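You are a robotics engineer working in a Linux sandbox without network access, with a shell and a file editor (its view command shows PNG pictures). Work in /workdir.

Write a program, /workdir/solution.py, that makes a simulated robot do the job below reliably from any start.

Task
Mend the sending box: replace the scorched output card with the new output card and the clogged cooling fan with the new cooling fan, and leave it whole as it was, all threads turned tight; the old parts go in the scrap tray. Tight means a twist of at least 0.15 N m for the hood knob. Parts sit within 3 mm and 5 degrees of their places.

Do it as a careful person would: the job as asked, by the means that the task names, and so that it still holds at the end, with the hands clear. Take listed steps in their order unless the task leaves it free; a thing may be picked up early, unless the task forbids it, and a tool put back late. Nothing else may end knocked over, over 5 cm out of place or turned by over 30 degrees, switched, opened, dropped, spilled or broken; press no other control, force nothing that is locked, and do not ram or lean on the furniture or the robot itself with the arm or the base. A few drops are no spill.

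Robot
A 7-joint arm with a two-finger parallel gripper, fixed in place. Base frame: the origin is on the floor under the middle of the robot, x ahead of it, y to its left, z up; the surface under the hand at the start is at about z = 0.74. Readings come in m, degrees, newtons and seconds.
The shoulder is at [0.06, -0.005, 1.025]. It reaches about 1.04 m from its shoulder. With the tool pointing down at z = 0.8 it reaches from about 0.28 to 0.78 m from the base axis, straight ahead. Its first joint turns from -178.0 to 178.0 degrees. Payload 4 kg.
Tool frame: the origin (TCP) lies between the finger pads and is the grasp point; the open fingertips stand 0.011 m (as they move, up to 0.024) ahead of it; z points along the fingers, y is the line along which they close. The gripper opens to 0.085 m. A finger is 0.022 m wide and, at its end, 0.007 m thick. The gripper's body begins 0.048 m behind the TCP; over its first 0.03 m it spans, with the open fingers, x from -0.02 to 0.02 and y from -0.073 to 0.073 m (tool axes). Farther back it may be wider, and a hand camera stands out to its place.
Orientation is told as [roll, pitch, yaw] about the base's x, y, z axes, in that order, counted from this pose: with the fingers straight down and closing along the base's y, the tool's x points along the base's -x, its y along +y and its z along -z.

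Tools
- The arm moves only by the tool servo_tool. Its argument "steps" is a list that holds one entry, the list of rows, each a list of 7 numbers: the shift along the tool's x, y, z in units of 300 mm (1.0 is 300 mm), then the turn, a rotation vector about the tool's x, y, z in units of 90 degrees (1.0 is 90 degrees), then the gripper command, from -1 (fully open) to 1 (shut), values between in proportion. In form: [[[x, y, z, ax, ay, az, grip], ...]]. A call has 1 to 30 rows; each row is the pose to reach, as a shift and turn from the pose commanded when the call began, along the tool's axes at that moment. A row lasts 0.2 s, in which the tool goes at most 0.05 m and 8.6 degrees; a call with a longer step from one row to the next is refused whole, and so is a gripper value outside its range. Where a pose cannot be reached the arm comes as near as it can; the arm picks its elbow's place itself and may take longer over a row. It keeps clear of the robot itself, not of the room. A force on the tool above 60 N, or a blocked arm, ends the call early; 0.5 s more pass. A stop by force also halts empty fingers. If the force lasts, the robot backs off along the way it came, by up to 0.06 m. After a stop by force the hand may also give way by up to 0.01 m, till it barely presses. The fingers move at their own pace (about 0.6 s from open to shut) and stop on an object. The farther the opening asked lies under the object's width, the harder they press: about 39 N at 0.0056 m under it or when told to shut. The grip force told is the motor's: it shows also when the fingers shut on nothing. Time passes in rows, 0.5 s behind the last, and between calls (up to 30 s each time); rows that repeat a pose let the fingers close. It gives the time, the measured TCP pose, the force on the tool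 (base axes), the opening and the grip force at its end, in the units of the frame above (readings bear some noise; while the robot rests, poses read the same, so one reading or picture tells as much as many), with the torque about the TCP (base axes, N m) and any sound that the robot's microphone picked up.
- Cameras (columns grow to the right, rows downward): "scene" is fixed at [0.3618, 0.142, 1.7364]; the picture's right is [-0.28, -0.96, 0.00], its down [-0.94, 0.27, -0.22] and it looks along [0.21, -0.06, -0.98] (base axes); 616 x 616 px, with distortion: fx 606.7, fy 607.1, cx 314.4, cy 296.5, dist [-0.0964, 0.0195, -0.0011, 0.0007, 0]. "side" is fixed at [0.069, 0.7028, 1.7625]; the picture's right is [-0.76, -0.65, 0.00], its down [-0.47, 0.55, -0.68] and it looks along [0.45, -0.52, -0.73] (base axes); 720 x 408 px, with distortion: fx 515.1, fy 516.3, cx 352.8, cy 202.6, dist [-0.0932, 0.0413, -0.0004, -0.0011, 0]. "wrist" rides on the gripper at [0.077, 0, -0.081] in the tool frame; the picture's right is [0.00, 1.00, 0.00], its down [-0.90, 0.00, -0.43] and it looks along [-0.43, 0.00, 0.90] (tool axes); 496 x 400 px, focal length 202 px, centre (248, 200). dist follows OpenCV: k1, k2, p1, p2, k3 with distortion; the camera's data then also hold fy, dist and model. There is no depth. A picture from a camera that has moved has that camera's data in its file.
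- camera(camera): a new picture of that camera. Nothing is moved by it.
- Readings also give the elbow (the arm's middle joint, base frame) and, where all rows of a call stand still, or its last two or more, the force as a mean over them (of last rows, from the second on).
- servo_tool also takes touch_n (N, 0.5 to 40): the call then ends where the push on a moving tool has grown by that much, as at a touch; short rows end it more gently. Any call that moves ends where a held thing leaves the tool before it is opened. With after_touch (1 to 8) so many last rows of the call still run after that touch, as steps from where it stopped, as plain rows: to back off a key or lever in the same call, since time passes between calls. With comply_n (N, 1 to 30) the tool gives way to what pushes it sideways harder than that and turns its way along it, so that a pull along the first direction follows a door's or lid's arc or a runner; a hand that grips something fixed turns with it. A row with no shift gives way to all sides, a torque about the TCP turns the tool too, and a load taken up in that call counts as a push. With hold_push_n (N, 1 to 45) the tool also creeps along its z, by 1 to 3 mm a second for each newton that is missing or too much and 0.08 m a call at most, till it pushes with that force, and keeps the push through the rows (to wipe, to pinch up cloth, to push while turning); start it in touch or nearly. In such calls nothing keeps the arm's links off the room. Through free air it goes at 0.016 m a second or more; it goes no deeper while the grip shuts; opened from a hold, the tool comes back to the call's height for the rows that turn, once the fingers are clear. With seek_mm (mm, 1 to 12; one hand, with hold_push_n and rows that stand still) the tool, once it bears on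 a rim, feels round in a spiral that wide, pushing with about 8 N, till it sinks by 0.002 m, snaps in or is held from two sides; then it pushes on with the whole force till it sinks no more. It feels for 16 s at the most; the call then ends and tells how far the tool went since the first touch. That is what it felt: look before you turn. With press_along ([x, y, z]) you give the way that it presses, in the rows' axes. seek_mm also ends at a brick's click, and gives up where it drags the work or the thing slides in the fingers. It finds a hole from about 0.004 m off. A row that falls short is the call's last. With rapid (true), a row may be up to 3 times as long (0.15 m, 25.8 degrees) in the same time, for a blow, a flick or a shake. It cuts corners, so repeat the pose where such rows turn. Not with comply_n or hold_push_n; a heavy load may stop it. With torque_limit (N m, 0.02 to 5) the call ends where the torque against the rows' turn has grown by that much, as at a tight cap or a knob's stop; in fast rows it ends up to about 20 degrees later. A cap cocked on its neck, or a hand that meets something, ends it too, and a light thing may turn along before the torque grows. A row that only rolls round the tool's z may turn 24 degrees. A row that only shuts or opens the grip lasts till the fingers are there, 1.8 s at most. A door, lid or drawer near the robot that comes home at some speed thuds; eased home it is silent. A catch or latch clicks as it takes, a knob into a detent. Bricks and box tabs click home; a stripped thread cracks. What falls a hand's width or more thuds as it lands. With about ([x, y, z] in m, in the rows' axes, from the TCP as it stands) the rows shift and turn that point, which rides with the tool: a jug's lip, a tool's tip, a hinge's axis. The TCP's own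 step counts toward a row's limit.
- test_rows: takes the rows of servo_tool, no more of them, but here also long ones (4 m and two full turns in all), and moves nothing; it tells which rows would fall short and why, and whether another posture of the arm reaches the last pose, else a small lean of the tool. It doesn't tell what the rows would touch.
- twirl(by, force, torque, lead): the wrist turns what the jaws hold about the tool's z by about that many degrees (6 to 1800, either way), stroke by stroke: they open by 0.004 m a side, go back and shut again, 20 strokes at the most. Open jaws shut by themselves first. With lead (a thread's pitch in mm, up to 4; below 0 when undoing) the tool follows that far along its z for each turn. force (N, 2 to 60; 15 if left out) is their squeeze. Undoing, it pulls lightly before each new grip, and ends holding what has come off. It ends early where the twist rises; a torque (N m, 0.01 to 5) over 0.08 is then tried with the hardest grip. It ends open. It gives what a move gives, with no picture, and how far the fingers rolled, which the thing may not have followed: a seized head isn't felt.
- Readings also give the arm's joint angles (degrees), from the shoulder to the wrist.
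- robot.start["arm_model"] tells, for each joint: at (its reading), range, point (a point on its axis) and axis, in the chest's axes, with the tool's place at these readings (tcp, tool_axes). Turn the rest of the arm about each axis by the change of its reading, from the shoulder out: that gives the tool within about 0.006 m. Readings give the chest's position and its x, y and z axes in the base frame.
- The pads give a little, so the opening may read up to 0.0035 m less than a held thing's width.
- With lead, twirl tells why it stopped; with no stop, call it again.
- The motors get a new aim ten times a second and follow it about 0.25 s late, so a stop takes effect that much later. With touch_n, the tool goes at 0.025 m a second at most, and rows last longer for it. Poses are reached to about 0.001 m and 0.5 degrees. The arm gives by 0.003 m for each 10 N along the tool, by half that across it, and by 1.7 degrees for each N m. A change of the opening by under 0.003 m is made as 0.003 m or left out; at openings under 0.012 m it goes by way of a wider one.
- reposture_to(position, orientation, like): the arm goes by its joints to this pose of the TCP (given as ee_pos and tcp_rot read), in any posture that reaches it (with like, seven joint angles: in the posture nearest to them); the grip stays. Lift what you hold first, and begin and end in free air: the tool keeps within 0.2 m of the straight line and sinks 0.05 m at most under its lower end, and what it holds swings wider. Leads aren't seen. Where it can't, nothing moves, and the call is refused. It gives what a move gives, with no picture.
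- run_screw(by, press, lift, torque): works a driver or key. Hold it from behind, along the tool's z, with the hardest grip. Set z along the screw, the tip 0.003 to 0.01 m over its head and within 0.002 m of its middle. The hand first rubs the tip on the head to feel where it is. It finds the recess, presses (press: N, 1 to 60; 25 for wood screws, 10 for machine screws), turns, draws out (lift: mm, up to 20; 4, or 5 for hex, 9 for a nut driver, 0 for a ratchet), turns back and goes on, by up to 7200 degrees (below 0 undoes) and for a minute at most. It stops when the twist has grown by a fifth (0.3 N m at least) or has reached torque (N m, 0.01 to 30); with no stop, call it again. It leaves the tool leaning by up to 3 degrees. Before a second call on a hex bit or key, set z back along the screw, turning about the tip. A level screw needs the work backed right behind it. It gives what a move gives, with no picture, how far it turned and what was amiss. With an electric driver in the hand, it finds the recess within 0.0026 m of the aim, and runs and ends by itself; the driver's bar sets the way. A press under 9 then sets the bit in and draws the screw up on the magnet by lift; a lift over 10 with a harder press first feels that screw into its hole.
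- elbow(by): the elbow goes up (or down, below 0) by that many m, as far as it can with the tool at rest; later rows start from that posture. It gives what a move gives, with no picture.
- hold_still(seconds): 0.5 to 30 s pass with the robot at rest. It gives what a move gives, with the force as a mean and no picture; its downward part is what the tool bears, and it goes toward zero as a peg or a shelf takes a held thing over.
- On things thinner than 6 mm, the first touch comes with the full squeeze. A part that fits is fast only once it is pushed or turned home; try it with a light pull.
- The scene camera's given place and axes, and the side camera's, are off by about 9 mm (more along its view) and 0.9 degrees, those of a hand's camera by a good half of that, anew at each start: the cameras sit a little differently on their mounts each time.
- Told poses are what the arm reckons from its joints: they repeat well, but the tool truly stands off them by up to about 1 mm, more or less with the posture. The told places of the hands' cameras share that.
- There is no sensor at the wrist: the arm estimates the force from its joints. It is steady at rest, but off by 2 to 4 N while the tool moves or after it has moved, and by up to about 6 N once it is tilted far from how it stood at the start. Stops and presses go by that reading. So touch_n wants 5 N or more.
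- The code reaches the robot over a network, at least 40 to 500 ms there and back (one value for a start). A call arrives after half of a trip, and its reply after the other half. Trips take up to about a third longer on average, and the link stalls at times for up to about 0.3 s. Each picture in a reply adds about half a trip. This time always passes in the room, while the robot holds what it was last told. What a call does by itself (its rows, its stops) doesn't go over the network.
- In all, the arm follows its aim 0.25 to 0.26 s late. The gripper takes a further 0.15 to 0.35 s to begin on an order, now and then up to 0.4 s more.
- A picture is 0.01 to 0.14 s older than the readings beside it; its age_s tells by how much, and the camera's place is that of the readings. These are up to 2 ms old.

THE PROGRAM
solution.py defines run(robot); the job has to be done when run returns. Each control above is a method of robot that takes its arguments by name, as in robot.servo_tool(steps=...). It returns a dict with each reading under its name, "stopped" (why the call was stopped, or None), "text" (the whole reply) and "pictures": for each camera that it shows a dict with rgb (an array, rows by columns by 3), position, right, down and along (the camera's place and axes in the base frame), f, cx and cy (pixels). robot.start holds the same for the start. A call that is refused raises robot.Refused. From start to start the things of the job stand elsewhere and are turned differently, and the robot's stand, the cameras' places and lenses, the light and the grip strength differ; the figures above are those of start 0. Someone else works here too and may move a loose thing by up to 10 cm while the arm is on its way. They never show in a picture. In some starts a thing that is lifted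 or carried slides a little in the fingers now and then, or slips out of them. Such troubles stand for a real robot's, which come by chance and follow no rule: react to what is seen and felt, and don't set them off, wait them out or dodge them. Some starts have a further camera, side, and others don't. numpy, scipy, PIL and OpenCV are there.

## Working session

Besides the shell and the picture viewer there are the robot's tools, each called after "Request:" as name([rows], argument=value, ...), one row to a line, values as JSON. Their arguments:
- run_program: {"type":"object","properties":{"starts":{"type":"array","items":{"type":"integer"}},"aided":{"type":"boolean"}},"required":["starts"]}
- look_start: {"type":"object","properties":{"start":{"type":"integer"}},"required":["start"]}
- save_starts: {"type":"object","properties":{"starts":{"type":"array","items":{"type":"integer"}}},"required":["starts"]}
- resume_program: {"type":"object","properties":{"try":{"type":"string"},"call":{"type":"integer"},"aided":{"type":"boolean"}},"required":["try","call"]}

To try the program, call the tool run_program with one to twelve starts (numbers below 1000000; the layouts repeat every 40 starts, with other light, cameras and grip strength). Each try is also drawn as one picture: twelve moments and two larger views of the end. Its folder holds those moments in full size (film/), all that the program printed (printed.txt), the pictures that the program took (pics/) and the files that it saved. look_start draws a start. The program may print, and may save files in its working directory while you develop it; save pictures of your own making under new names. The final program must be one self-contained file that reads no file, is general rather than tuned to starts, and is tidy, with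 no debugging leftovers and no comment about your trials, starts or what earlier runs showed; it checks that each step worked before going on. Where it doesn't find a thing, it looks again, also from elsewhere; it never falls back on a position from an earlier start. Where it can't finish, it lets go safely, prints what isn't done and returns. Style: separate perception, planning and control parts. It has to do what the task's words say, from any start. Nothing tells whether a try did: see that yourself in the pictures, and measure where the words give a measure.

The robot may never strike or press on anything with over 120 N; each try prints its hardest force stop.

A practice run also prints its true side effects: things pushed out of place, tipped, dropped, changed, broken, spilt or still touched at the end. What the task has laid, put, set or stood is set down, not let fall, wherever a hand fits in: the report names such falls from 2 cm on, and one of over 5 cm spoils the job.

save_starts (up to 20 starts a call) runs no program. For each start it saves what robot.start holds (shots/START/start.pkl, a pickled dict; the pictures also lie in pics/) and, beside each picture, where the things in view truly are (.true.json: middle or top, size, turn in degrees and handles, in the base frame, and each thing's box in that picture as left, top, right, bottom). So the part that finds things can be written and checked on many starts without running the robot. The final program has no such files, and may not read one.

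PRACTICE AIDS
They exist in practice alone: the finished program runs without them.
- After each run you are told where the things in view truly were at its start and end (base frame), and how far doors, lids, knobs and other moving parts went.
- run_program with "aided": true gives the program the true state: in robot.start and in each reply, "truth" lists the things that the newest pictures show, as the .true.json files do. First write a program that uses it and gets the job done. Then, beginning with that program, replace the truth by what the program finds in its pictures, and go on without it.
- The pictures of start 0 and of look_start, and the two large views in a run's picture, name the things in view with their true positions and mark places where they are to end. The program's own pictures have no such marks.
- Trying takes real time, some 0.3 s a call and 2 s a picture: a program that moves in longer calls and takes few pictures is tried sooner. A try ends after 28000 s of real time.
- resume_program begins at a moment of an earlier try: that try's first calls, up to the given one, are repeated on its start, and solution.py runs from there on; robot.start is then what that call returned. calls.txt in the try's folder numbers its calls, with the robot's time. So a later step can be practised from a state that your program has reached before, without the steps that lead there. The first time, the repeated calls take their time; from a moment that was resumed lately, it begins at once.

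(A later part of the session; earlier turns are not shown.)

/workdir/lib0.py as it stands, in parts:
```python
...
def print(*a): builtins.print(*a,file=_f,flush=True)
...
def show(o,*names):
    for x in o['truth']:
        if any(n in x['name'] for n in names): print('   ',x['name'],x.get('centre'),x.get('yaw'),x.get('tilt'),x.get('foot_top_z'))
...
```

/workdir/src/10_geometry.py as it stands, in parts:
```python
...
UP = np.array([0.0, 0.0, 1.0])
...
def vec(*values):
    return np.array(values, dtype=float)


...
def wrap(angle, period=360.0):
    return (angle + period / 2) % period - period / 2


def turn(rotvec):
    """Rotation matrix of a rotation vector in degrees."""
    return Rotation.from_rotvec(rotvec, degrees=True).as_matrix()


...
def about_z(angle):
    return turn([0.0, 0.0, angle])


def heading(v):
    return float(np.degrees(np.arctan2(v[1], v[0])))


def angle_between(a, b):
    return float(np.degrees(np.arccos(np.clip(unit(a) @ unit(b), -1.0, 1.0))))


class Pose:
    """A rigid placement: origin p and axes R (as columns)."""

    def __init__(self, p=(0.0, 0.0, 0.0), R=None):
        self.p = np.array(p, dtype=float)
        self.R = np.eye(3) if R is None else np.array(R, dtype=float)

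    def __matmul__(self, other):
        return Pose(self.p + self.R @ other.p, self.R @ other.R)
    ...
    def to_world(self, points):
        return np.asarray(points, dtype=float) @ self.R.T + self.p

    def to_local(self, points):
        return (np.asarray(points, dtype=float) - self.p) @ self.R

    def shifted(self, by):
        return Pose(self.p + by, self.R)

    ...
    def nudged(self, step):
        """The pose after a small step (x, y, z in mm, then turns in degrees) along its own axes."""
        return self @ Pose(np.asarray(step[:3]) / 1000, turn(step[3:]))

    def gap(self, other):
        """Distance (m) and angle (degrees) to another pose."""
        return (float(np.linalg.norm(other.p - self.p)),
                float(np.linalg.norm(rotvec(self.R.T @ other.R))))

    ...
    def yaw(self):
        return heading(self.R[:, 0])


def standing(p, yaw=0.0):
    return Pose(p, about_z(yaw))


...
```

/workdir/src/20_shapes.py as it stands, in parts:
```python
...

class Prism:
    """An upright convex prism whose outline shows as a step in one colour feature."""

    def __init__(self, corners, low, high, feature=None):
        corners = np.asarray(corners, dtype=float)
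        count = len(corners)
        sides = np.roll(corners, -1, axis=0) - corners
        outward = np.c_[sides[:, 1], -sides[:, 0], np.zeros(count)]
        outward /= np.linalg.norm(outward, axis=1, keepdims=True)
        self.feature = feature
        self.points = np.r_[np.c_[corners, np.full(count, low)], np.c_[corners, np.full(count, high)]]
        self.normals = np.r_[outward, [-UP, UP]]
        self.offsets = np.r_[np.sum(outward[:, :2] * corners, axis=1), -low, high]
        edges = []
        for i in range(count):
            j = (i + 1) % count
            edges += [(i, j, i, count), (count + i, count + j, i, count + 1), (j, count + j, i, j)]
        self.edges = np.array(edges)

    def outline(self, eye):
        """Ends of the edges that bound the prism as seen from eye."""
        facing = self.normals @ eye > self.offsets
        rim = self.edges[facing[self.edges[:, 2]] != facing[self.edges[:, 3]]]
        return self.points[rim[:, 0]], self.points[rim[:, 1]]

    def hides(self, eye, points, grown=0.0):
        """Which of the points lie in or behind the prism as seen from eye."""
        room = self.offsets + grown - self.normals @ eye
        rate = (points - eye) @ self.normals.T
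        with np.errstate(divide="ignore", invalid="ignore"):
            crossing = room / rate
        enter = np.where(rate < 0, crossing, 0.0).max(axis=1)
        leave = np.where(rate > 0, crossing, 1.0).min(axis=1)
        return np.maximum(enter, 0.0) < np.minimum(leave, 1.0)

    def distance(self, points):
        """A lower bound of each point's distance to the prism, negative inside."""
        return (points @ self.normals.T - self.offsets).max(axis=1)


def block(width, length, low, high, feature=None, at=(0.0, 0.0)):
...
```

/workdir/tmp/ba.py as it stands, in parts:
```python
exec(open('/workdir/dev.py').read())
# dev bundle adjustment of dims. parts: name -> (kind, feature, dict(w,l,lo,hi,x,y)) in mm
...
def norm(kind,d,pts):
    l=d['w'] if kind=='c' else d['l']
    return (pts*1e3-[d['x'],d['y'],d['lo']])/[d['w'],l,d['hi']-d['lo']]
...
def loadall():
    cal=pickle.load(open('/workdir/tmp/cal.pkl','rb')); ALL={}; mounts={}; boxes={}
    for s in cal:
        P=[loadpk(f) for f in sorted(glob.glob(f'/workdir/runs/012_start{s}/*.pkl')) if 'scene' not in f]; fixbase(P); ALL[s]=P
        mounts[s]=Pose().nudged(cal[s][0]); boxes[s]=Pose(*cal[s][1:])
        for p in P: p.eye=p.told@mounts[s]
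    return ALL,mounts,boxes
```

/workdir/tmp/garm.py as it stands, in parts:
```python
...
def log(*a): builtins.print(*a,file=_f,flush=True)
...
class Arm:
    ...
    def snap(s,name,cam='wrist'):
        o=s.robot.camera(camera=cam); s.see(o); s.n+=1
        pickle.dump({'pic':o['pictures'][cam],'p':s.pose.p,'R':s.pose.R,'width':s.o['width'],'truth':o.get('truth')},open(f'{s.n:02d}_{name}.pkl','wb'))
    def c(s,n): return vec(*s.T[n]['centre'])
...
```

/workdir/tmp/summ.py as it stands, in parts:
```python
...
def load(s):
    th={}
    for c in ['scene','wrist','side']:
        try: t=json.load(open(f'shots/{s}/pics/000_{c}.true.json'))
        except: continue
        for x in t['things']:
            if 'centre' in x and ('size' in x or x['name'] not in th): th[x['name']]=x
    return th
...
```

View /workdir/tmp/a.png

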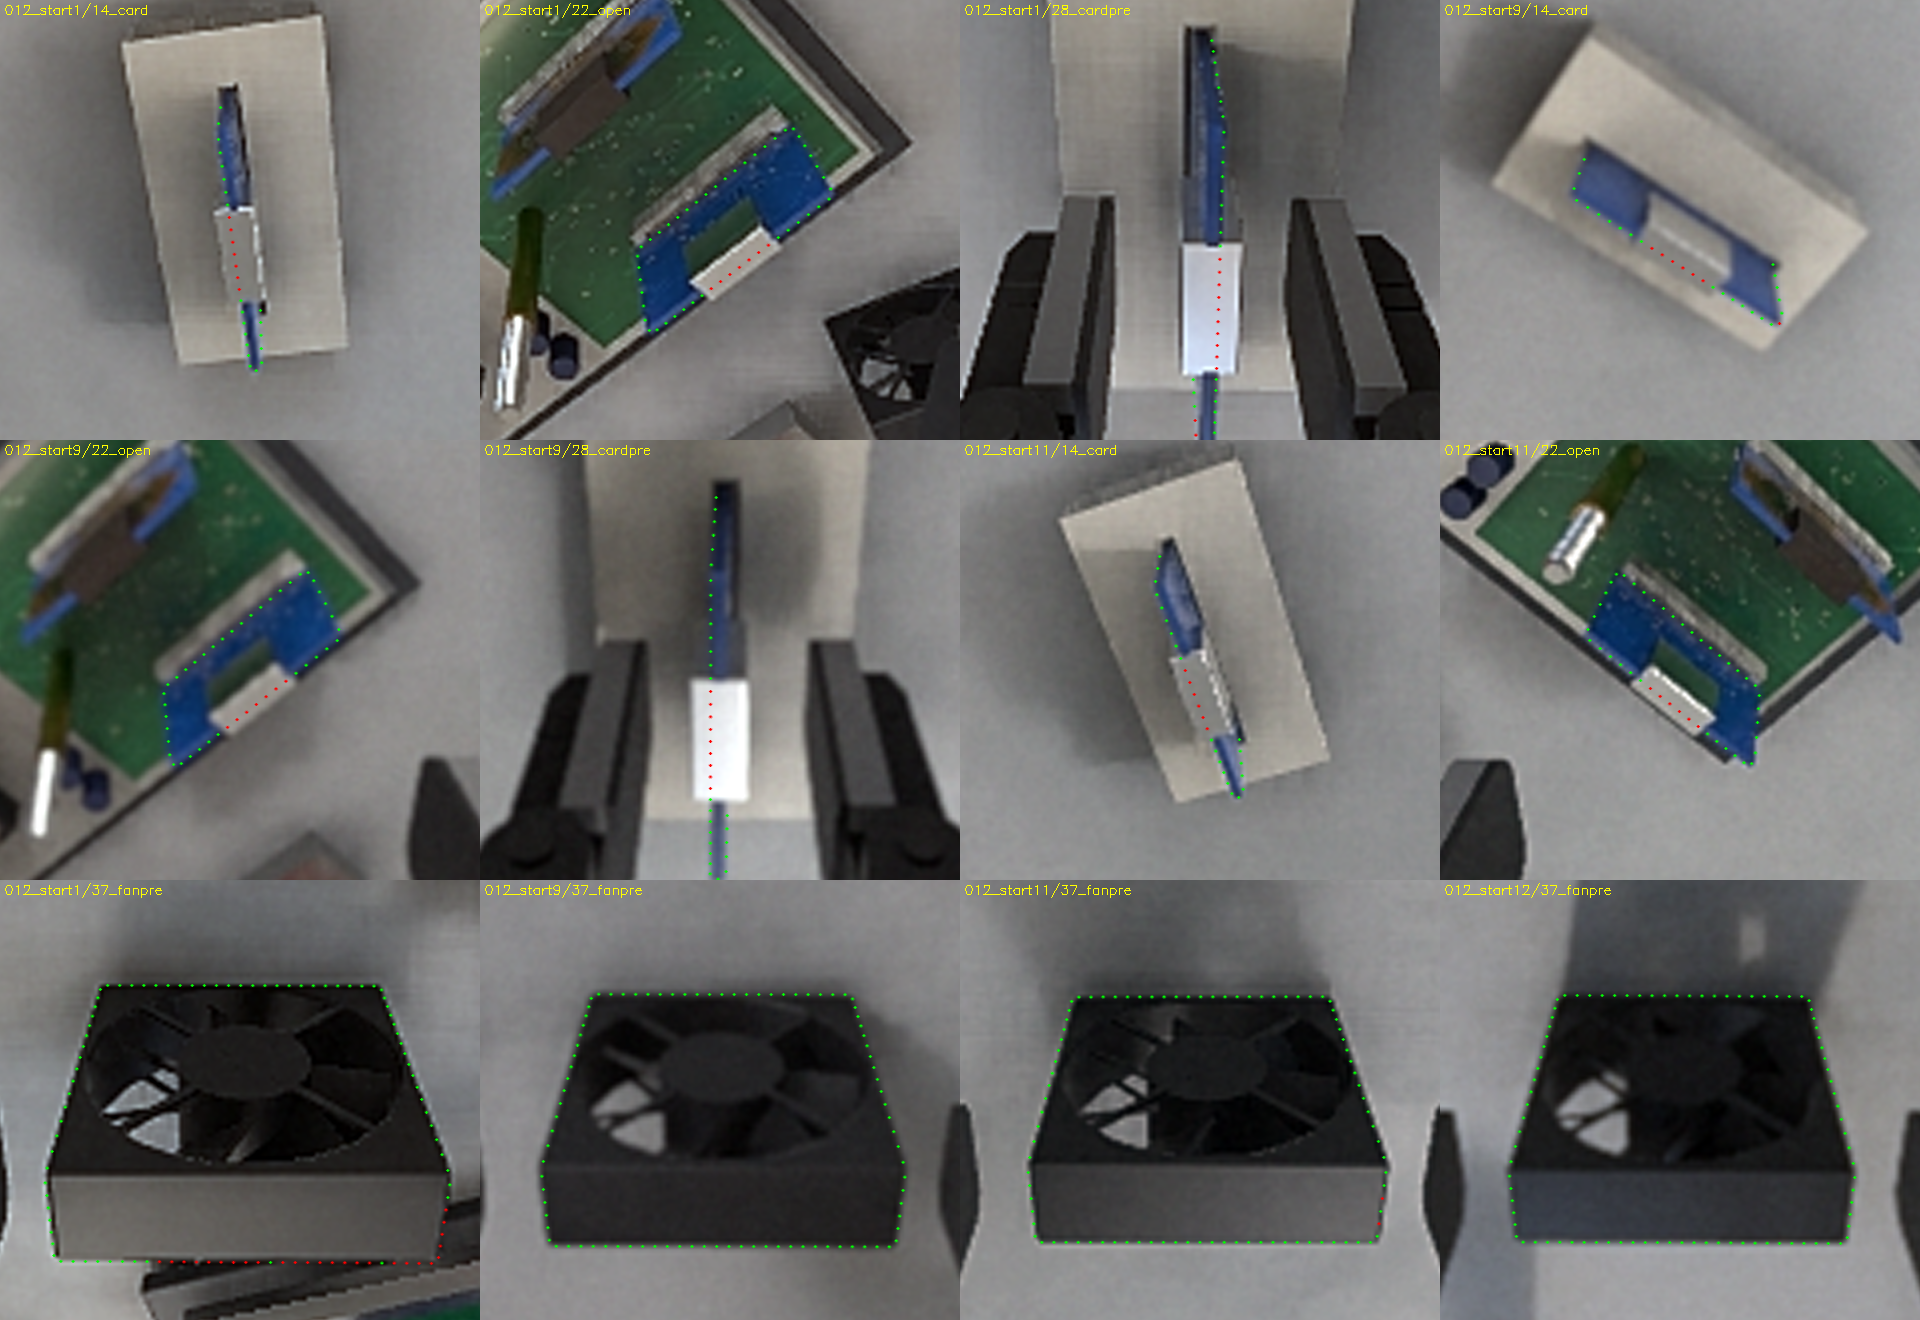

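```bash
cd /workdir && mkdir -p old && cp -r src old/src_ctx1 && cp dev.py old/dev_ctx1.py && sed -i 's#/workdir/src/#/workdir/old/src_ctx1/#' old/dev_ctx1.py && sed -i 's#/workdir/dev.py#/workdir/old/dev_ctx1.py#' tmp/ba.py
cat > src/00_head.py <<'EOF'
"""Mend the sending box: swap the scorched output card and the clogged cooling fan.

The parts of this file: geometry, the things of the job, perception, planning, control, and the
job itself, which strings them together and checks each step. Lengths are in m, angles in degrees.
"""
import functools
import itertools
from collections import namedtuple

import cv2
import numpy as np
from scipy import ndimage
from scipy.spatial.transform import Rotation


class Trouble(Exception):
    """A step did not work; it may be tried again."""


class Dropped(Trouble):
    """The held thing has left the hand."""


class GiveUp(Exception):
    """The job cannot be taken further."""


EOF
python3 - <<'EOF'
import re
s=open('/workdir/src/10_geometry.py').read()
s=s.replace('''        """The pose after a small step (x, y, z in mm, then turns in degrees) along its own axes."""
        return self @ Pose(np.asarray(step[:3]) / 1000, turn(step[3:]))
''','''        """The pose after a step: a shift in mm, then a turn about its own origin."""
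        return Pose(self.p + np.asarray(step[:3]) / 1000, turn(step[3:]) @ self.R)

    def ahead(self, by):
        return self.shifted(self.R[:, 2] * by)
''')
s=s.replace('''def heading(v):''','''def toward(direction):
    return vec(np.cos(np.radians(direction)), np.sin(np.radians(direction)), 0.0)


def heading(v):''')
s=s.replace('''class Pose:''','''def ramp(value, zero, one):
    return np.clip((value - zero) / (one - zero), 0.0, 1.0)


def disc(centre, radius, step):
    """Level grid of points round a centre."""
    line = np.arange(-round(radius / step), round(radius / step) + 1) * step
    offsets = np.stack(np.meshgrid(line, line, [0.0]), axis=-1).reshape(-1, 3)
    return centre + offsets[np.linalg.norm(offsets, axis=1) <= radius + 1e-9]


class Pose:''')
s=s.replace('''        return heading(self.R[:, 0])
''','''        return heading(self.R[:, 0])

    @property
    def tilt(self):
        return angle_between(self.R[:, 2], UP)
''')
s=s.rstrip()+'''


class Prism:
    """An upright convex prism; colour names what tells it from its surroundings in a picture."""

    def __init__(self, corners, low, high, colour=None):
        corners = np.asarray(corners, dtype=float)
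        count = len(corners)
        sides = np.roll(corners, -1, axis=0) - corners
        outward = np.c_[sides[:, 1], -sides[:, 0], np.zeros(count)]
        outward /= np.linalg.norm(outward, axis=1, keepdims=True)
        self.colour = colour
        self.points = np.r_[np.c_[corners, np.full(count, low)], np.c_[corners, np.full(count, high)]]
        self.centre = self.points.mean(axis=0)
        self.half = np.ptp(self.points, axis=0) / 2
        self.normals = np.r_[outward, [-UP, UP]]
        self.offsets = np.r_[np.sum(outward[:, :2] * corners, axis=1), -low, high]
        edges = []
        for i in range(count):
            j = (i + 1) % count
            edges += [(i, j, i, count), (count + i, count + j, i, count + 1), (j, count + j, i, j)]
        self.ends, self.faces = np.hsplit(np.array(edges), 2)

    def rim(self, eyes):
        """Which edges bound the prism as seen from an eye, or from each of several."""
        facing = eyes @ self.normals.T > self.offsets
        return facing[..., self.faces[:, 0]] != facing[..., self.faces[:, 1]]

    def along_edges(self, counts):
        """So many evenly spread points on each edge, and the edge that each lies on."""
        edge = np.repeat(np.arange(len(counts)), counts)
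        share = (np.arange(len(edge)) - (np.cumsum(counts) - counts)[edge] + 0.5) / counts[edge]
        start, end = self.points[self.ends[edge, 0]], self.points[self.ends[edge, 1]]
        return start + (end - start) * share[:, None], edge

    def grown(self, points, by):
        """Where points of the prism would lie if it were larger on all sides."""
        return self.centre + (points - self.centre) * np.maximum(self.half + by, 0.0) / self.half

    def skin(self, spacing):
        """Points all over the faces of the prism's bounding block."""
        lines = [np.linspace(-1, 1, int(2 * half / spacing) + 2) for half in self.half]
        grid = np.stack(np.meshgrid(*lines), axis=-1).reshape(-1, 3)
        return self.centre + grid[np.abs(grid).max(axis=1) == 1] * self.half

    def hides(self, eye, points, margin=0.0):
        """Which of the points lie in or behind the prism as seen from eye."""
        room = self.offsets + margin - self.normals @ eye
        rate = (points - eye) @ self.normals.T
        crossing = room / np.where(np.abs(rate) < 1e-12, 1e-12, rate)
        enter = np.where(rate <= -1e-12, crossing, 0.0).max(axis=1)
        leave = np.where(rate > -1e-12, crossing, 1.0).min(axis=1)
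        return np.maximum(enter, 0.0) < np.minimum(leave, 1.0)

    def distance(self, points):
        """A lower bound of each point's distance to the prism, negative inside."""
        return (points @ self.normals.T - self.offsets).max(axis=1)


def block(width, length, low, high, colour=None, at=(0.0, 0.0)):
    corners = vec((-1, -1), (1, -1), (1, 1), (-1, 1)) * (width / 2, length / 2) + at
    return Prism(corners, low, high, colour)


def cylinder(radius, low, high, colour=None, sides=24):
    angles = np.arange(sides) * 2 * np.pi / sides
    return Prism(radius * np.c_[np.cos(angles), np.sin(angles)], low, high, colour)


def corners_of(shape, pose):
    return pose.to_world(np.vstack([part.points for part in shape]))


'''
open('/workdir/src/10_geometry.py','w').write(s)
EOF
rm src/20_shapes.py
cat > src/20_things.py <<'EOF'
# ======================================================================
# The things of the job and the hand: shapes, ways to rest, ways to be held
# ======================================================================

BENCH_LEVEL = 0.74

# How a thing can rest: its axes, its origin's height over the support, the yaw after which it
# looks the same, and the shape that shows of it.
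Rest = namedtuple("Rest", "axes height period shape")

# How a thing can be held: the direction of closing in its frame, its width there, the room that
# the open jaws leave, the height of the point that the pads centre on, how far the fingertips
# reach past that point, the leans about the closing line, and how much it is disliked.
Hold = namedtuple("Hold", "across width room pivot depths leans cost")


class Kind:
    """A kind of thing. grain is the step in which it is sought, turns leave it as it was."""

    def __init__(self, shape, rests, grain, holds=(), turns=(np.eye(3),)):
        self.shape, self.rests, self.grain, self.holds, self.turns = shape, rests, grain, holds, turns


class Thing:
    """One thing and where it is believed to be."""

    def __init__(self, name, kind, pose=None):
        self.name, self.kind, self.pose = name, kind, pose


def leans_up_to(limit):
    return tuple(range(-limit, limit + 1, 10))


UPRIGHT = np.eye(3)
HALF_TURNS = (UPRIGHT, about_z(180))

# The box's frame: the origin is under the post, y points to the end with the cards.
CARD_SLOTS = [Pose((x, 0.046, 0.0385)) for x in (-0.026, 0.026)]
FAN_SOCKET = Pose((0.0, -0.062, 0.040))
HOOD_SEAT = Pose((0.0, 0.0, 0.007))
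KNOB_SEAT = Pose((0.0, 0.0, 0.095))
BOX_SHAPE = [block(0.1277, 0.1877, 0.0, 0.0065, "dark"),
             block(0.0994, 0.0996, 0.0148, 0.015, "green", (0.0, 0.032)),
             block(0.0577, 0.0219, 0.015, 0.0286, "dark", FAN_SOCKET.p[:2]),
             block(0.112, 0.172, 0.0065, 0.0148),
             cylinder(0.004, 0.015, 0.096, sides=8),
             *[block(0.0092, 0.0545, 0.015, 0.023, at=slot.p[:2]) for slot in CARD_SLOTS],
             *[block(0.024, 0.011, 0.015, 0.029, at=(x, -0.026)) for x in (-0.033, 0.033)]]
BOX = Kind(BOX_SHAPE, [Rest(UPRIGHT, 0.0, 360, BOX_SHAPE)], 0.005)

CLOSED_SHAPE = [block(0.120, 0.180, 0.007, 0.073, "blue"), block(0.030, 0.100, 0.073, 0.087, "unblue"),
                cylinder(0.0138, 0.087, 0.103, "yellow"), BOX_SHAPE[0]]
CLOSED_BOX = Kind(CLOSED_SHAPE, [Rest(UPRIGHT, 0.0, 180, CLOSED_SHAPE[:3])], 0.008)

HOOD_SHAPE = [block(0.120, 0.180, 0.0, 0.066, "blue"), block(0.030, 0.100, 0.066, 0.080, "unblue")]
HOOD = Kind(HOOD_SHAPE, [Rest(UPRIGHT, 0.0, 180, HOOD_SHAPE)], 0.008,
            [Hold(0, 0.030, 0.011, 0.073, (0.004,), (0,), 0)])

KNOB_SHAPE = [cylinder(0.0138, -0.008, 0.008, "yellow")]
KNOB = Kind(KNOB_SHAPE, [Rest(UPRIGHT, 0.008, 1, KNOB_SHAPE), Rest(turn([90, 0, 0]), 0.014, 180, KNOB_SHAPE)],
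            0.003, [Hold(0, 0.028, 0.011, 0.0, (0.005,), (0,), 0)],
            [about_z(angle) for angle in range(0, 360, 30)])

CARD_TAB = block(0.008, 0.022, 0.0065, 0.0235)
CARD_TONGUE = block(0.002, 0.044, -0.0225, -0.0155)
CARD_SHAPE = [block(0.0022, 0.0555, -0.0155, 0.022, "blue"), CARD_TAB, CARD_TONGUE]
CARD_OVER_HOLDER = [block(0.0022, 0.0555, -0.005, 0.022, "blue"), CARD_TAB]
CARD_END_ON = [block(0.0022, 0.0168, -0.0155, 0.022, "blue", (0.0, 0.0194)),
               block(0.0022, 0.0168, 0.0218, 0.022, "blue", (0.0, -0.0194))]
CARD_FLAT = turn([0, 85, 0])
CARD_HOLDS = [Hold(0, 0.008, 0.009, 0.0145, (0.006,), leans_up_to(20), 0),
              Hold(90, 0.056, 0.006, 0.010, (0.006, 0.003), leans_up_to(50), 25)]
NEW_CARD = Kind(CARD_SHAPE, [Rest(UPRIGHT, 0.0262, 180, CARD_OVER_HOLDER), Rest(CARD_FLAT, 0.003, 360, CARD_SHAPE)],
                0.003, CARD_HOLDS, HALF_TURNS)
OLD_CARD_SHAPE = [block(0.0022, 0.0555, -0.0155, 0.022, "dark"), CARD_TAB, CARD_TONGUE]
OLD_CARD = Kind(OLD_CARD_SHAPE, [Rest(CARD_FLAT, 0.003, 360, OLD_CARD_SHAPE)], 0.003, CARD_HOLDS, HALF_TURNS)


def fan_kind(colour):
    shape = [block(0.0494, 0.014, -0.025, 0.0247, colour)]
    holds = [Hold(0, 0.050, 0.008, 0.012, (0.010,), leans_up_to(50), 0),
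             Hold(90, 0.015, 0.009, 0.012, (0.010,), leans_up_to(40), 25)]
    turns = [turn([0, angle, 0]) @ flip for angle in (0, 90, 180, 270) for flip in HALF_TURNS]
    return Kind(shape, [Rest(UPRIGHT, 0.025, 180, shape), Rest(turn([90, 0, 0]), 0.0075, 90, shape)],
                0.003, holds, turns)


NEW_FAN, OLD_FAN = fan_kind("dark"), fan_kind("any")

HOLDER = Kind([block(0.044, 0.084, 0.0, 0.022)], [], 0.0)
PULLER = Kind([block(0.036, 0.064, 0.0, 0.065)],
              [Rest(UPRIGHT, 0.0, 180, [block(0.020, 0.060, 0.046, 0.064, "red")])], 0.004)
TRAY_FLOOR = 0.004
TRAY = Kind([block(0.170, 0.130, 0.0, TRAY_FLOOR),
             *[block(0.008, 0.130, 0.0, 0.030, at=(x, 0.0)) for x in (-0.081, 0.081)],
             *[block(0.170, 0.008, 0.0, 0.030, at=(0.0, y)) for y in (-0.061, 0.061)]],
            [Rest(UPRIGHT, 0.0, 180, [block(0.167, 0.127, 0.010, 0.030, "red")])], 0.007)

FULL_OPENING = 0.085
CAMERA_MOUNT = Pose((0.077, 0.0, -0.081), turn([0, -25.5, 0]) @ about_z(90))


def fingertip_lead(opening):
    """How far the fingertips stand ahead of the grasp point; they swing forward as they close."""
    return float(np.sqrt(0.05715 ** 2 - (opening / 2 - 0.0053) ** 2)) - 0.0327


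def hand_shape(opening):
    """Blocks in the tool frame that enclose the fingers and the gripper's body."""
    tip, half = fingertip_lead(opening), opening / 2
    span = 0.124 + 0.26 * opening
    parts = [block(0.076, span, -0.140, -0.078), block(0.040, span, -0.078, -0.048)]
    for side in (-1, 1):
        for width, thickness, low, high in ((0.022, 0.008, tip - 0.038, tip),
                                            (0.016, 0.018, tip - 0.038, tip - 0.010),
                                            (0.040, 0.032, -0.048, tip - 0.036),
                                            (0.036, 0.052, -0.048, tip - 0.046)):
            outer = min(half + thickness, span / 2)
            if high > low:
                parts.append(block(width, outer - half, low, high, at=(0.0, side * (half + outer) / 2)))
    return parts


@functools.lru_cache(maxsize=None)
def hand_points(opening_mm):
    """Points in the tool frame all over the hand, its camera and the wrist behind them."""
    body, knuckles, *fingers = hand_shape(opening_mm / 1000)
    camera, wrist = block(0.070, 0.070, -0.125, -0.068, at=(0.068, 0.0)), block(0.09, 0.09, -0.31, -0.14)
    return np.vstack([part.skin(0.005) for part in fingers] + [knuckles.skin(0.008)]
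                     + [part.skin(0.014) for part in (body, camera, wrist)])


EOF
cat > src/30_vision.py <<'EOF'
# ======================================================================
# Perception: pictures
# ======================================================================

COLOUR_STEPS = {"dark": vec(-1, -1, -1) / 3, "blue": vec(-1, 0, 1), "unblue": vec(1, 0, -1),
                "yellow": vec(0.5, 0.5, -1), "green": vec(-1, 1.5, -0.5), "red": vec(1, -0.5, -0.5)}


class Picture:
    """A camera's picture, with colours scaled so that the bench reads as grey 1."""

    def __init__(self, reply, camera, mount=CAMERA_MOUNT):
        data = reply["pictures"][camera]
        axes = Rotation.from_matrix(np.c_[data["right"], data["down"], data["along"]]).as_matrix()
        self.eye, self.tool = Pose(data["position"], axes), None
        if camera == "wrist":
            self.tool, self.opening = Pose(reply["ee_pos"], axes @ CAMERA_MOUNT.R.T), reply["width"]
            self.eye = self.tool @ mount
        self.focal = vec(data["f"], data.get("fy", data["f"]))
        self.centre = vec(data["cx"], data["cy"]) - 0.5
        self.distortion = np.asarray(data.get("dist", np.zeros(5)), dtype=float)
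        rgb = np.asarray(data["rgb"], dtype=np.float32)
        self.rgb = rgb / self._bench_grey(rgb)
        self.size = np.array(rgb.shape[1::-1])

    @staticmethod
    def _bench_grey(rgb):
        pixels = rgb[::4, ::4].reshape(-1, 3) + 1
        level = pixels.mean(axis=1)
        pixels = pixels[level > 0.5 * np.percentile(level, 80)]
        tint = np.log(pixels / pixels.mean(axis=1, keepdims=True))
        usual, chosen = np.zeros(3), pixels
        for spread in (0.35, 0.2, 0.1):
            near = np.linalg.norm(tint - usual, axis=1) < spread
            if near.sum() > 50:
                usual, chosen = np.median(tint[near], axis=0), pixels[near]
        return np.median(chosen, axis=0).astype(np.float32)

    def likeness(self, colour):
        """How well each pixel fits a colour, from 0 to 1."""
        red, green, blue = np.moveaxis(cv2.GaussianBlur(self.rgb, (0, 0), 0.7), 2, 0)
        level = (red + green + blue) / 3
        if colour in ("blue", "unblue"):
            bluish = ramp((blue - red) / (level + 0.1), 0.2, 0.45)
            return bluish if colour == "blue" else 1 - bluish
        if colour == "yellow":
            return ramp((green - blue) / (level + 0.1), 0.25, 0.5)
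        if colour == "red":
            return ramp((red - green) / (level + 0.1), 0.3, 0.6)
        if colour == "green":
            return ramp((green - np.maximum(red, blue)) / (level + 0.1), 0.05, 0.15)
        if colour == "dark":
            return ramp(level, 0.75, 0.4)
        return np.log(level + 0.1)

    def pixels(self, points):
        """Where points given in the camera's frame show."""
        flat = points[..., :2] / np.maximum(points[..., 2:], 1e-3)
        if self.distortion.any():
            k1, k2, p1, p2, k3 = self.distortion
            x, y = np.moveaxis(np.clip(flat, -1.2, 1.2), -1, 0)
            r2 = x * x + y * y
            radial = 1 + r2 * (k1 + r2 * (k2 + r2 * k3))
            flat = np.stack([x * radial + 2 * p1 * x * y + p2 * (r2 + 2 * x * x),
                             y * radial + p1 * (r2 + 2 * y * y) + 2 * p2 * x * y], axis=-1)
        return flat * self.focal + self.centre

    def project(self, points):
        return self.pixels(self.eye.to_local(points))

    def rays(self, pixels):
        flat = (pixels - self.centre) / self.focal
        if self.distortion.any():
            flat = cv2.undistortPoints(flat[:, None], np.eye(3), self.distortion)[:, 0]
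        return np.c_[flat, np.ones(len(flat))] @ self.eye.R.T

    def shows(self, points, covers=()):
        """Which points are in the picture and behind neither the hand nor the covers."""
        local = self.eye.to_local(points)
        pixels = self.pixels(local)
        seen = (local[:, 2] > 0.02) & np.all((pixels >= 3) & (pixels <= self.size - 4), axis=1)
        if self.tool is not None:
            covers = [*covers, (hand_shape(self.opening), self.tool)]
        for shape, pose in covers:
            eye, inside = pose.to_local(self.eye.p), pose.to_local(points)
            for part in shape:
                seen[seen] = ~part.hides(eye, inside[seen], 0.001)
        return seen

    def blanked(self, image, covers=()):
        """The image with NaN at its border and where the hand or the covers show."""
        columns, rows = np.meshgrid(*(np.arange(1.5, side, 4) for side in self.size))
        far = self.eye.p + 3.0 * self.rays(np.c_[columns.ravel(), rows.ravel()])
        seen = np.kron(self.shows(far, covers).reshape(rows.shape), np.ones((4, 4), dtype=bool))
        image = np.where(seen[:image.shape[0], :image.shape[1]], image, np.nan).astype(np.float32)
        image[[0, -1]] = image[:, [0, -1]] = np.nan
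        return image

    def lookup(self, image, points):
        """The image's values where points of the room show."""
        pixels = np.clip(np.rint(self.project(points)), 0, self.size - 1).astype(int)
        return image[pixels[..., 1], pixels[..., 0]]


def mean_of_known(values, axis=0, prior=1e-9):
    """Mean that skips NaN; prior counts as so many further values of 0."""
    return np.nansum(values, axis=axis) / (np.isfinite(values).sum(axis=axis) + prior)


# ======================================================================
# Perception: fitting a shape's outline to the edges in pictures
# ======================================================================

Fit = namedtuple("Fit", "x pose support count spread")


def outline_points(picture, shape, pose, covers=(), backdrops=()):
    """Visible points of a shape's outline: (points in its frame, pixels, inward normals, colours).

    Points in line with one of the backdrops, which are coloured like the shape, are left out.
    """
    eye = pose.to_local(picture.eye.p)
    found = []
    for part in (part for part in shape if part.colour):
        ends = picture.project(pose.to_world(part.points))[part.ends]
        lengths = np.linalg.norm(ends[:, 1] - ends[:, 0], axis=1)
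        counts = np.clip(lengths / 3, 1 if len(part.ends) > 12 else 2, 150).astype(int)
        points, edge = part.along_edges(counts * part.rim(eye) * (lengths > 0.5))
        placed = pose.to_world(points)
        pixels = picture.project(placed)
        inward = (ends[edge, 1] - ends[edge, 0])[:, ::-1] * (1, -1) / lengths[edge, None]
        inward *= np.sign(np.sum((picture.project(pose.to_world(part.centre)) - pixels) * inward, axis=1))[:, None]
        keep = picture.shows(placed, covers)
        if backdrops:
            keep &= picture.shows(picture.eye.p + 5 * (placed - picture.eye.p), backdrops)
        lifted = points + 0.0008 * (eye - points) / np.linalg.norm(eye - points, axis=1, keepdims=True)
        for other in shape:
            if other is not part:
                keep &= ~other.hides(eye, lifted, 0.0003)
        found.append((points[keep], pixels[keep], inward[keep], np.full(keep.sum(), part.colour)))
    return [np.concatenate(column) for column in zip(*found)]


def edge_offsets(picture, pixels, normals, colours, reach):
    """For each outline pixel: how far inward its colour rises most steeply, and how steeply."""
    pitch = 0.5
    steps = np.arange(-reach - 1.5, reach + 1.5 + pitch / 2, pitch)
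    line = pixels[:, None] + steps[None, :, None] * normals[:, None]
    along = normals[:, None, ::-1] * (0.8, -0.8)
    profiles = np.mean([cv2.remap(picture.rgb, (line + side * along).astype(np.float32), None, cv2.INTER_LINEAR,
                                  borderMode=cv2.BORDER_REPLICATE) for side in (-1, 0, 1)], axis=0)
    rises = ndimage.gaussian_filter1d(profiles, 0.7 / pitch, axis=1, order=1, mode="nearest") / pitch
    slope = np.linalg.norm(rises, axis=2)
    for colour in set(colours) & set(COLOUR_STEPS):
        slope[colours == colour] = rises[colours == colour] @ COLOUR_STEPS[colour]
    inner = steps[1:-1]
    peaks = (slope[:, 1:-1] >= slope[:, :-2]) & (slope[:, 1:-1] > slope[:, 2:]) & (np.abs(inner) <= reach)
    score = np.where(peaks, slope[:, 1:-1], 0.0) * np.exp(-0.5 * (inner / reach) ** 2)
    rows, best = np.arange(len(pixels)), score.argmax(axis=1)
    before, peak, after = (slope[rows, best + k] for k in range(3))
    offset = inner[best] + pitch * 0.5 * (before - after) / np.minimum(before - 2 * peak + after, -1e-9)
    found = score[rows, best] > 0
    return np.where(found, offset, 0.0), np.where(found, peak, 0.0)


def fit_outline(pictures, shape, place, doubt, reaches, covers=(), backdrops=(), mount=None):
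    """Fit parameters x so that the shape at place(x, picture) lies on the pictures' edges.

    doubt holds how far each parameter may well be from 0; reaches are the search widths in pixels
    of the successive rounds. With mount, mount(x) is the hand camera's place in the tool frame.
    The fit's support is the share of the outline that was found.
    """
    doubt = np.asarray(doubt, dtype=float)
    x, support, count, spread = np.zeros(len(doubt)), 0.0, 0, doubt

    def eye_of(x, picture):
        return picture.eye if mount is None else picture.tool @ mount(x)

    def misses(x):
        return np.concatenate([
            np.sum(picture.pixels(eye_of(x, picture).to_local(place(x, picture).to_world(points))) * normals, axis=1)
            - goal for picture, points, normals, goal in matches])

    for reach in reaches:
        matches, strengths = [], []
        for picture in pictures:
            picture.eye = eye_of(x, picture)
            points, pixels, normals, colours = outline_points(picture, shape, place(x, picture), covers, backdrops)
            if len(points):
                offset, strength = edge_offsets(picture, pixels, normals, colours, reach)
                matches.append((picture, points, normals, np.sum(pixels * normals, axis=1) + offset))
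                strengths += list(strength)
        count, support = len(strengths), 0.0
        if count < 8:
            break
        weights, scale, miss = ramp(np.array(strengths), 0.015, 0.06), max(0.5, reach / 4), misses(x)
        slopes = np.stack([(misses(x + 0.01 * axis) - miss) / 0.01 for axis in np.eye(len(x))], axis=1)
        step = np.zeros(len(x))
        for width in (4 * scale, 2 * scale, scale, scale, scale):
            trust = weights / (1 + ((miss + slopes @ step) / width) ** 2) ** 2 / scale ** 2
            normal = slopes.T @ (slopes * trust[:, None]) + np.diag(doubt ** -2.0)
            step = -np.linalg.solve(normal, slopes.T @ (trust * miss) + x / doubt ** 2)
        x = x + step
        support = float(np.mean((np.abs(miss + slopes @ step) < 1.0) & (weights > 0.2)))
        spread = np.sqrt(np.diag(np.linalg.inv(normal)))
    return Fit(x, place(x, pictures[-1]), support, count, spread)


def fit_pose(pictures, shape, pose, doubt, reaches, covers=(), backdrops=()):
    """Refine the pose of a thing at rest; doubt is in mm and degrees, along the base's axes."""
    return fit_outline(pictures, shape, lambda x, _: pose.nudged(x), doubt, reaches, covers, backdrops)


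# ======================================================================
# Perception: searching for things
# ======================================================================

Sighting = namedtuple("Sighting", "pose score support")
LYING_FLAT = (5, 5, 0.6, 0.4, 0.4, 6)


class Evidence:
    """What a set of pictures says about a shape being at this or that place."""

    def __init__(self, pictures, shape, covers=()):
        self.pictures, self.parts = pictures, [part for part in shape if part.colour]
        self.maps = [{colour: picture.blanked(picture.likeness(colour), covers)
                      for colour in {part.colour for part in self.parts}} for picture in pictures]

    def promising(self, places, axes):
        """Those of the places near which the pictures show the shape's main colour."""
        part = self.parts[0]
        if part.colour == "any" or not len(places):
            return places
        votes = []
        for picture, maps in zip(self.pictures, self.maps):
            distance = np.median(np.linalg.norm(places - picture.eye.p, axis=1))
            window = 2 * int(0.4 * part.half.max() * picture.focal[0] / distance) + 3
            image = maps[part.colour]
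            spread = cv2.dilate(np.nan_to_num(image), np.ones((window, window), np.uint8))
            votes.append(picture.lookup(spread + 0 * image, places + axes @ part.centre))
        return places[mean_of_known(np.array(votes)) > 0.4]

    def score(self, places, axes, margin):
        """For each place: how well the colours just inside the outline differ from those outside."""
        total = np.zeros(len(places))
        for part in self.parts:
            lengths = np.linalg.norm(np.diff(part.points[part.ends], axis=1)[:, 0], axis=1)
            counts = np.maximum(np.rint(2.5 * lengths / part.half.max()), 1).astype(int)
            points, edge = part.along_edges(counts)
            probes = [places[:, None] + part.grown(points, by) @ axes.T for by in (-margin, margin)]
            gained, counted, whole = 0.0, 0.0, 0.0
            for picture, maps in zip(self.pictures, self.maps):
                weights = part.rim((picture.eye.p - places) @ axes)[:, edge] * (lengths / counts)[edge]
                step = picture.lookup(maps[part.colour], probes[0]) - picture.lookup(maps[part.colour], probes[1])
                if part.colour == "any":
                    step = ramp(np.abs(step), 0.04, 0.25)
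                gained += np.nansum(weights * step, axis=1)
                counted += np.sum(weights * np.isfinite(step), axis=1)
                whole = np.maximum(whole, weights.sum(axis=1))
            total += gained / np.maximum(counted, 0.8 * whole + 1e-9)
        return total / len(self.parts)

    def best(self, places, attitudes, margin, count):
        """The best-scoring poses that lie well apart."""
        ranked = []
        for axes in attitudes if len(places) else ():
            scores = np.concatenate([self.score(batch, axes, margin)
                                     for batch in np.array_split(places, len(places) // 2000 + 1)])
            ranked += [(scores[i], Pose(places[i], axes)) for i in np.argsort(-scores)[:12]]
        chosen = []
        for score, pose in sorted(ranked, key=lambda entry: -entry[0]):
            if all(pose.gap(other)[0] > 4 * margin or pose.gap(other)[1] > 40 for other in chosen):
                chosen.append(pose)
                if len(chosen) == count:
                    break
        return chosen


def search(kind, pictures, supports, covers=(), rests=None, doubt=LYING_FLAT):
    """The likeliest sighting of a thing that rests on one of the support points, or None."""
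    sightings = []
    for rest in rests or kind.rests:
        evidence = Evidence(pictures, rest.shape, covers)
        places = evidence.promising(supports + UP * rest.height, rest.axes)
        step = np.degrees(1.6 * kind.grain / evidence.parts[0].half.max())
        attitudes = [about_z(yaw) @ rest.axes for yaw in np.arange(0, rest.period, step)]
        for pose in evidence.best(places, attitudes, kind.grain, 3):
            distance = min(np.linalg.norm(pose.p - picture.eye.p) / picture.focal[0] for picture in pictures)
            reach = float(np.clip(1.2 * kind.grain / distance, 3, 14))
            fit = fit_pose(pictures, rest.shape, pose, doubt, (reach, reach / 2 + 1, 2, 2), backdrops=covers)
            score = evidence.score(fit.pose.p[None], fit.pose.R, kind.grain)[0]
            sightings.append(Sighting(fit.pose, float(score), fit.support))
    return max(sightings, key=lambda sighting: sighting.score + sighting.support, default=None)


EOF
cat > dev.py <<'EOF'
import glob,pickle,json,sys,os,time
for f in sorted(glob.glob('/workdir/src/*.py')): exec(compile(open(f).read(),f,'exec'))
def loadold(f,mount=CAMERA_MOUNT):
    s=pickle.load(open(f,'rb')); cam='scene' if 'dist' in s['pic'] else 'wrist'
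    p=Picture({'pictures':{cam:s['pic']},'ee_pos':s['p'],'width':s['width']},cam,mount); p.truth=s.get('truth'); p.name='/'.join(f.split('/')[-2:])[:-4]
    return p
def load012(s):
    c=pickle.load(open('/workdir/tmp/cal.pkl','rb'))[s]; m=CAMERA_MOUNT@Pose(c[0][:3]/1e3,turn(c[0][3:]))
    return {os.path.basename(f)[:-4]:loadold(f,m) for f in sorted(glob.glob(f'/workdir/runs/012_start{s}/*.pkl'))},Pose(*c[1:])
def loadrun(d):
    """pictures saved by the debug footer: n -> Picture (with the mount that was in use)"""
    P={}
    for f in sorted(glob.glob(f'/workdir/runs/{d}/p[0-9]*.pkl')):
        s=pickle.load(open(f,'rb')); p=Picture(s['reply'],s['camera'],Pose(*s['mount'])); p.truth=s['reply'].get('truth'); p.name=d+'/'+os.path.basename(f)[:-4]; P[int(os.path.basename(f)[1:4])]=p
    return P
def tr(p,name,near=None):
    c=[x for x in p.truth if x['name']==name and 'centre' in x]
    if near is not None and c: return min(c,key=lambda x:np.linalg.norm(x['centre']-near))
    return c[0] if c else None
def draw(p,items=(),sc=3,crop=None,hand=False,gain=150):
    im=np.clip(p.rgb[:,:,::-1]*gain,0,255).astype(np.uint8)
    im=cv2.resize(im,None,fx=sc,fy=sc,interpolation=cv2.INTER_CUBIC)
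    for shape,pose in items:
        pts,px,n,f=outline_points(p,shape,pose)
        if len(px):
            off,st=edge_offsets(p,px,n,f,2)
            for q,o,s in zip(px,off,st): cv2.circle(im,tuple(np.round(((q+0.5)*sc-0.5)*16).astype(int)),14,(0,255,0) if abs(o)<1 and s>0.025 else (0,0,255),-1,cv2.LINE_AA,4)
    if hand:
        for part in hand_shape(p.opening)[1:]:
            E=p.project(p.tool.to_world(part.points))[part.ends][part.rim(p.tool.to_local(p.eye.p))]
            for u,v in E: cv2.line(im,tuple(((u+.5)*sc).astype(int)),tuple(((v+.5)*sc).astype(int)),(255,255,0),1)
    if crop is not None: x0,y0,x1,y1=crop; im=im[int(y0*sc):int(y1*sc),int(x0*sc):int(x1*sc)]
    im=np.ascontiguousarray(im); cv2.putText(im,getattr(p,'name',''),(4,14),0,0.45,(0,255,255),1)
    return im
def around(p,pt,w=60,h=55):
    c=np.clip(p.project(pt),(w,h),p.size-(w,h)); return (c[0]-w,c[1]-h,c[0]+w,c[1]+h)
def tile(ims,cols,out='/workdir/tmp/a.png'):
    H=max(i.shape[0] for i in ims); W=max(i.shape[1] for i in ims)
    ims=[cv2.copyMakeBorder(i,0,H-i.shape[0],0,W-i.shape[1],0) for i in ims]
    while len(ims)%cols: ims.append(np.zeros_like(ims[0]))
    cv2.imwrite(out,np.vstack([np.hstack(ims[i:i+cols]) for i in range(0,len(ims),cols)]))
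np.set_printoptions(precision=3,suppress=True,linewidth=160)
EOF
cat > tmp/t8.py <<'EOF'
exec(open('/workdir/dev.py').read())
print(CAMERA_MOUNT.R)
for s in range(40):
    st=pickle.load(open(f'shots/{s}/start.pkl','rb'))
    T=[t for f in glob.glob(f'/workdir/shots/{s}/pics/*.true.json') for t in json.load(open(f))['things']]
    h=[t for t in T if t['name']=='sending box hood'][0]; out=[]; t0=time.time()
    for cam in st['pictures']:
        p=Picture(st,cam); sg=search(CLOSED_BOX,[p],disc(vec(0.55,0,BENCH_LEVEL),0.55,0.008),doubt=(8,8,8,1,1,6))
        out.append(cam+(' none' if sg is None else ' %.2f %.2f d%3.0f a%3.0f'%(sg.score,sg.support,1e3*np.linalg.norm(sg.pose.p[:2]-h['centre'][:2]),wrap(sg.pose.yaw-h['yaw']-90,180))))
    print(s,' | '.join(out),'%.1fs'%(time.time()-t0))
EOF
python3 tmp/t8.py
```

```text
[[ 0.    -0.903 -0.431]
 [ 1.     0.     0.   ]
 [ 0.    -0.431  0.903]]
0 scene 0.99 0.89 d  8 a -0 | wrist 0.89 0.90 d  8 a -0 | side 1.00 0.98 d 15 a -0 7.9s
1 scene 0.99 0.96 d 20 a -2 | wrist 0.99 1.00 d  9 a -0 | side 1.00 1.00 d 11 a -0 7.0s
2 scene 0.98 0.97 d  8 a  0 | wrist 0.96 0.99 d  9 a  0 | side 1.00 0.98 d  8 a -0 6.4s
3 scene 1.00 0.96 d 21 a  0 | wrist 0.98 1.00 d  7 a  1 | side 1.00 0.98 d  9 a -0 7.8s
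4 scene 0.98 0.97 d  3 a -0 | wrist 0.96 1.00 d  7 a  0 | side 0.95 0.95 d  9 a  0 6.1s
5 scene 1.00 0.97 d 25 a -0 | wrist 0.31 0.99 d  6 a -0 | side 1.00 0.99 d  4 a  1 5.8s
6 scene 1.00 0.98 d 15 a  1 | wrist 0.90 0.99 d  2 a -0 | side 1.00 0.99 d  2 a -0 6.4s
7 scene 0.98 0.98 d 10 a -0 | wrist 0.96 0.99 d  2 a -0 | side 0.99 1.00 d 11 a  0 9.3s
8 scene 1.00 0.95 d 10 a  0 | wrist 0.98 0.96 d  9 a  0 | side 1.00 0.92 d  3 a  0 8.0s
9 scene 1.00 0.96 d  8 a -0 | wrist 0.12 0.10 d118 a 40 | side 0.99 1.00 d  5 a  0 7.1s
10 scene 0.92 0.90 d 18 a  0 | wrist 0.98 0.97 d  6 a -0 | side 0.99 0.99 d 15 a  0 7.8s
11 scene 1.00 0.92 d 15 a  0 | wrist 1.00 0.87 d  4 a  0 | side 1.00 0.93 d  5 a -0 6.4s
12 scene 0.99 0.97 d 28 a  0 | wrist 0.34 0.31 d293 a -0 | side 1.00 0.99 d  7 a  0 6.7s
13 scene 0.99 0.99 d  2 a  1 | wrist 0.42 0.93 d  1 a -1 | side 0.98 0.99 d  9 a -0 5.6s
14 scene 0.98 0.97 d 10 a  1 | wrist 0.62 0.83 d 10 a -1 | side 1.00 0.97 d  3 a -0 5.0s
15 scene 0.99 0.91 d 21 a -0 | wrist 0.89 1.00 d  2 a  1 | side 1.00 0.96 d  9 a  0 6.7s
16 scene 1.00 0.99 d 28 a  1 | wrist 0.96 1.00 d  3 a -0 | side 1.00 1.00 d  7 a -0 5.5s
17 scene 0.99 0.96 d  5 a  0 | wrist 0.91 1.00 d  2 a -0 | side 1.00 0.94 d 14 a -0 6.7s
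18 scene 1.00 0.97 d 10 a -0 | wrist 0.98 0.99 d  2 a  0 | side 0.98 0.98 d  5 a  0 5.5s
19 scene 1.00 0.92 d 25 a -0 | wrist 0.99 0.91 d 10 a  1 | side 1.00 0.98 d  5 a  0 6.7s
20 scene 0.98 0.94 d 15 a  0 | wrist 1.00 1.00 d  4 a  0 | side 0.99 1.00 d 11 a -0 7.3s
21 scene 1.00 0.98 d 38 a  0 | wrist 0.16 1.00 d 18 a -1 | side 1.00 0.99 d 14 a -0 5.4s
22 scene 1.00 0.95 d 21 a  1 | wrist 0.36 1.00 d  3 a  0 | side 1.00 0.96 d 14 a  0 7.0s
23 scene 1.00 0.99 d 20 a  1 | wrist 0.56 1.00 d  6 a -1 | side 1.00 0.98 d  3 a  1 7.2s
24 scene 0.99 0.99 d 28 a -0 | wrist 0.30 0.13 d219 a 31 | side 1.00 0.97 d  6 a  0 8.7s
25 scene 1.00 1.00 d 11 a -2 | wrist 0.75 0.98 d  1 a -0 | side 1.00 1.00 d 14 a -0 7.5s
26 scene 0.85 0.82 d 17 a -1 | wrist 0.98 0.99 d  6 a  0 | side 0.99 1.00 d  6 a -0 6.8s
27 scene 0.98 0.87 d 17 a -1 | wrist 0.10 0.16 d131 a 81 | side 1.00 1.00 d 10 a  1 6.5s
28 scene 0.98 0.98 d 23 a -0 | wrist 0.57 1.00 d  1 a -0 | side 0.98 0.98 d  9 a  0 8.6s
29 scene 0.99 0.98 d 10 a -1 | wrist 0.95 1.00 d  6 a -0 | side 1.00 0.99 d  6 a -0 7.9s
30 scene 1.00 0.97 d  7 a  0 | wrist 0.20 0.35 d 61 a-90 | side 0.98 0.98 d 10 a  0 5.7s
31 scene 0.98 0.95 d  3 a -1 | wrist 0.99 0.96 d  2 a -0 | side 1.00 0.98 d 18 a -0 7.5s
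32 scene 0.99 0.96 d 22 a  0 | wrist 0.16 1.00 d  5 a -0 | side 0.98 1.00 d  6 a -0 6.7s
33 scene 1.00 1.00 d 29 a  1 | wrist 0.82 0.86 d  4 a  1 | side 0.97 0.98 d  2 a  0 7.6s
34 scene 1.00 0.96 d  3 a  0 | wrist 0.96 0.98 d  4 a  0 | side 1.00 0.97 d 17 a -0 6.8s
35 scene 1.00 0.90 d  4 a  0 | wrist 0.95 0.98 d  5 a  0 | side 1.00 0.97 d 13 a  0 5.2s
36 scene 0.95 0.91 d  6 a  1 | wrist 0.98 1.00 d  3 a  0 | side 0.99 0.99 d  5 a  0 8.1s
37 scene 0.99 0.97 d  8 a -1 | wrist 0.95 0.99 d  3 a  0 | side 0.98 0.99 d  2 a  0 6.5s
38 scene 1.00 1.00 d 16 a  1 | wrist 0.54 0.90 d  3 a  1 | side 1.00 0.98 d  4 a -0 7.0s
39 scene 1.00 0.97 d 11 a -0 | wrist 0.75 0.99 d  5 a -0 | side 0.99 1.00 d 12 a -0 7.2s
```

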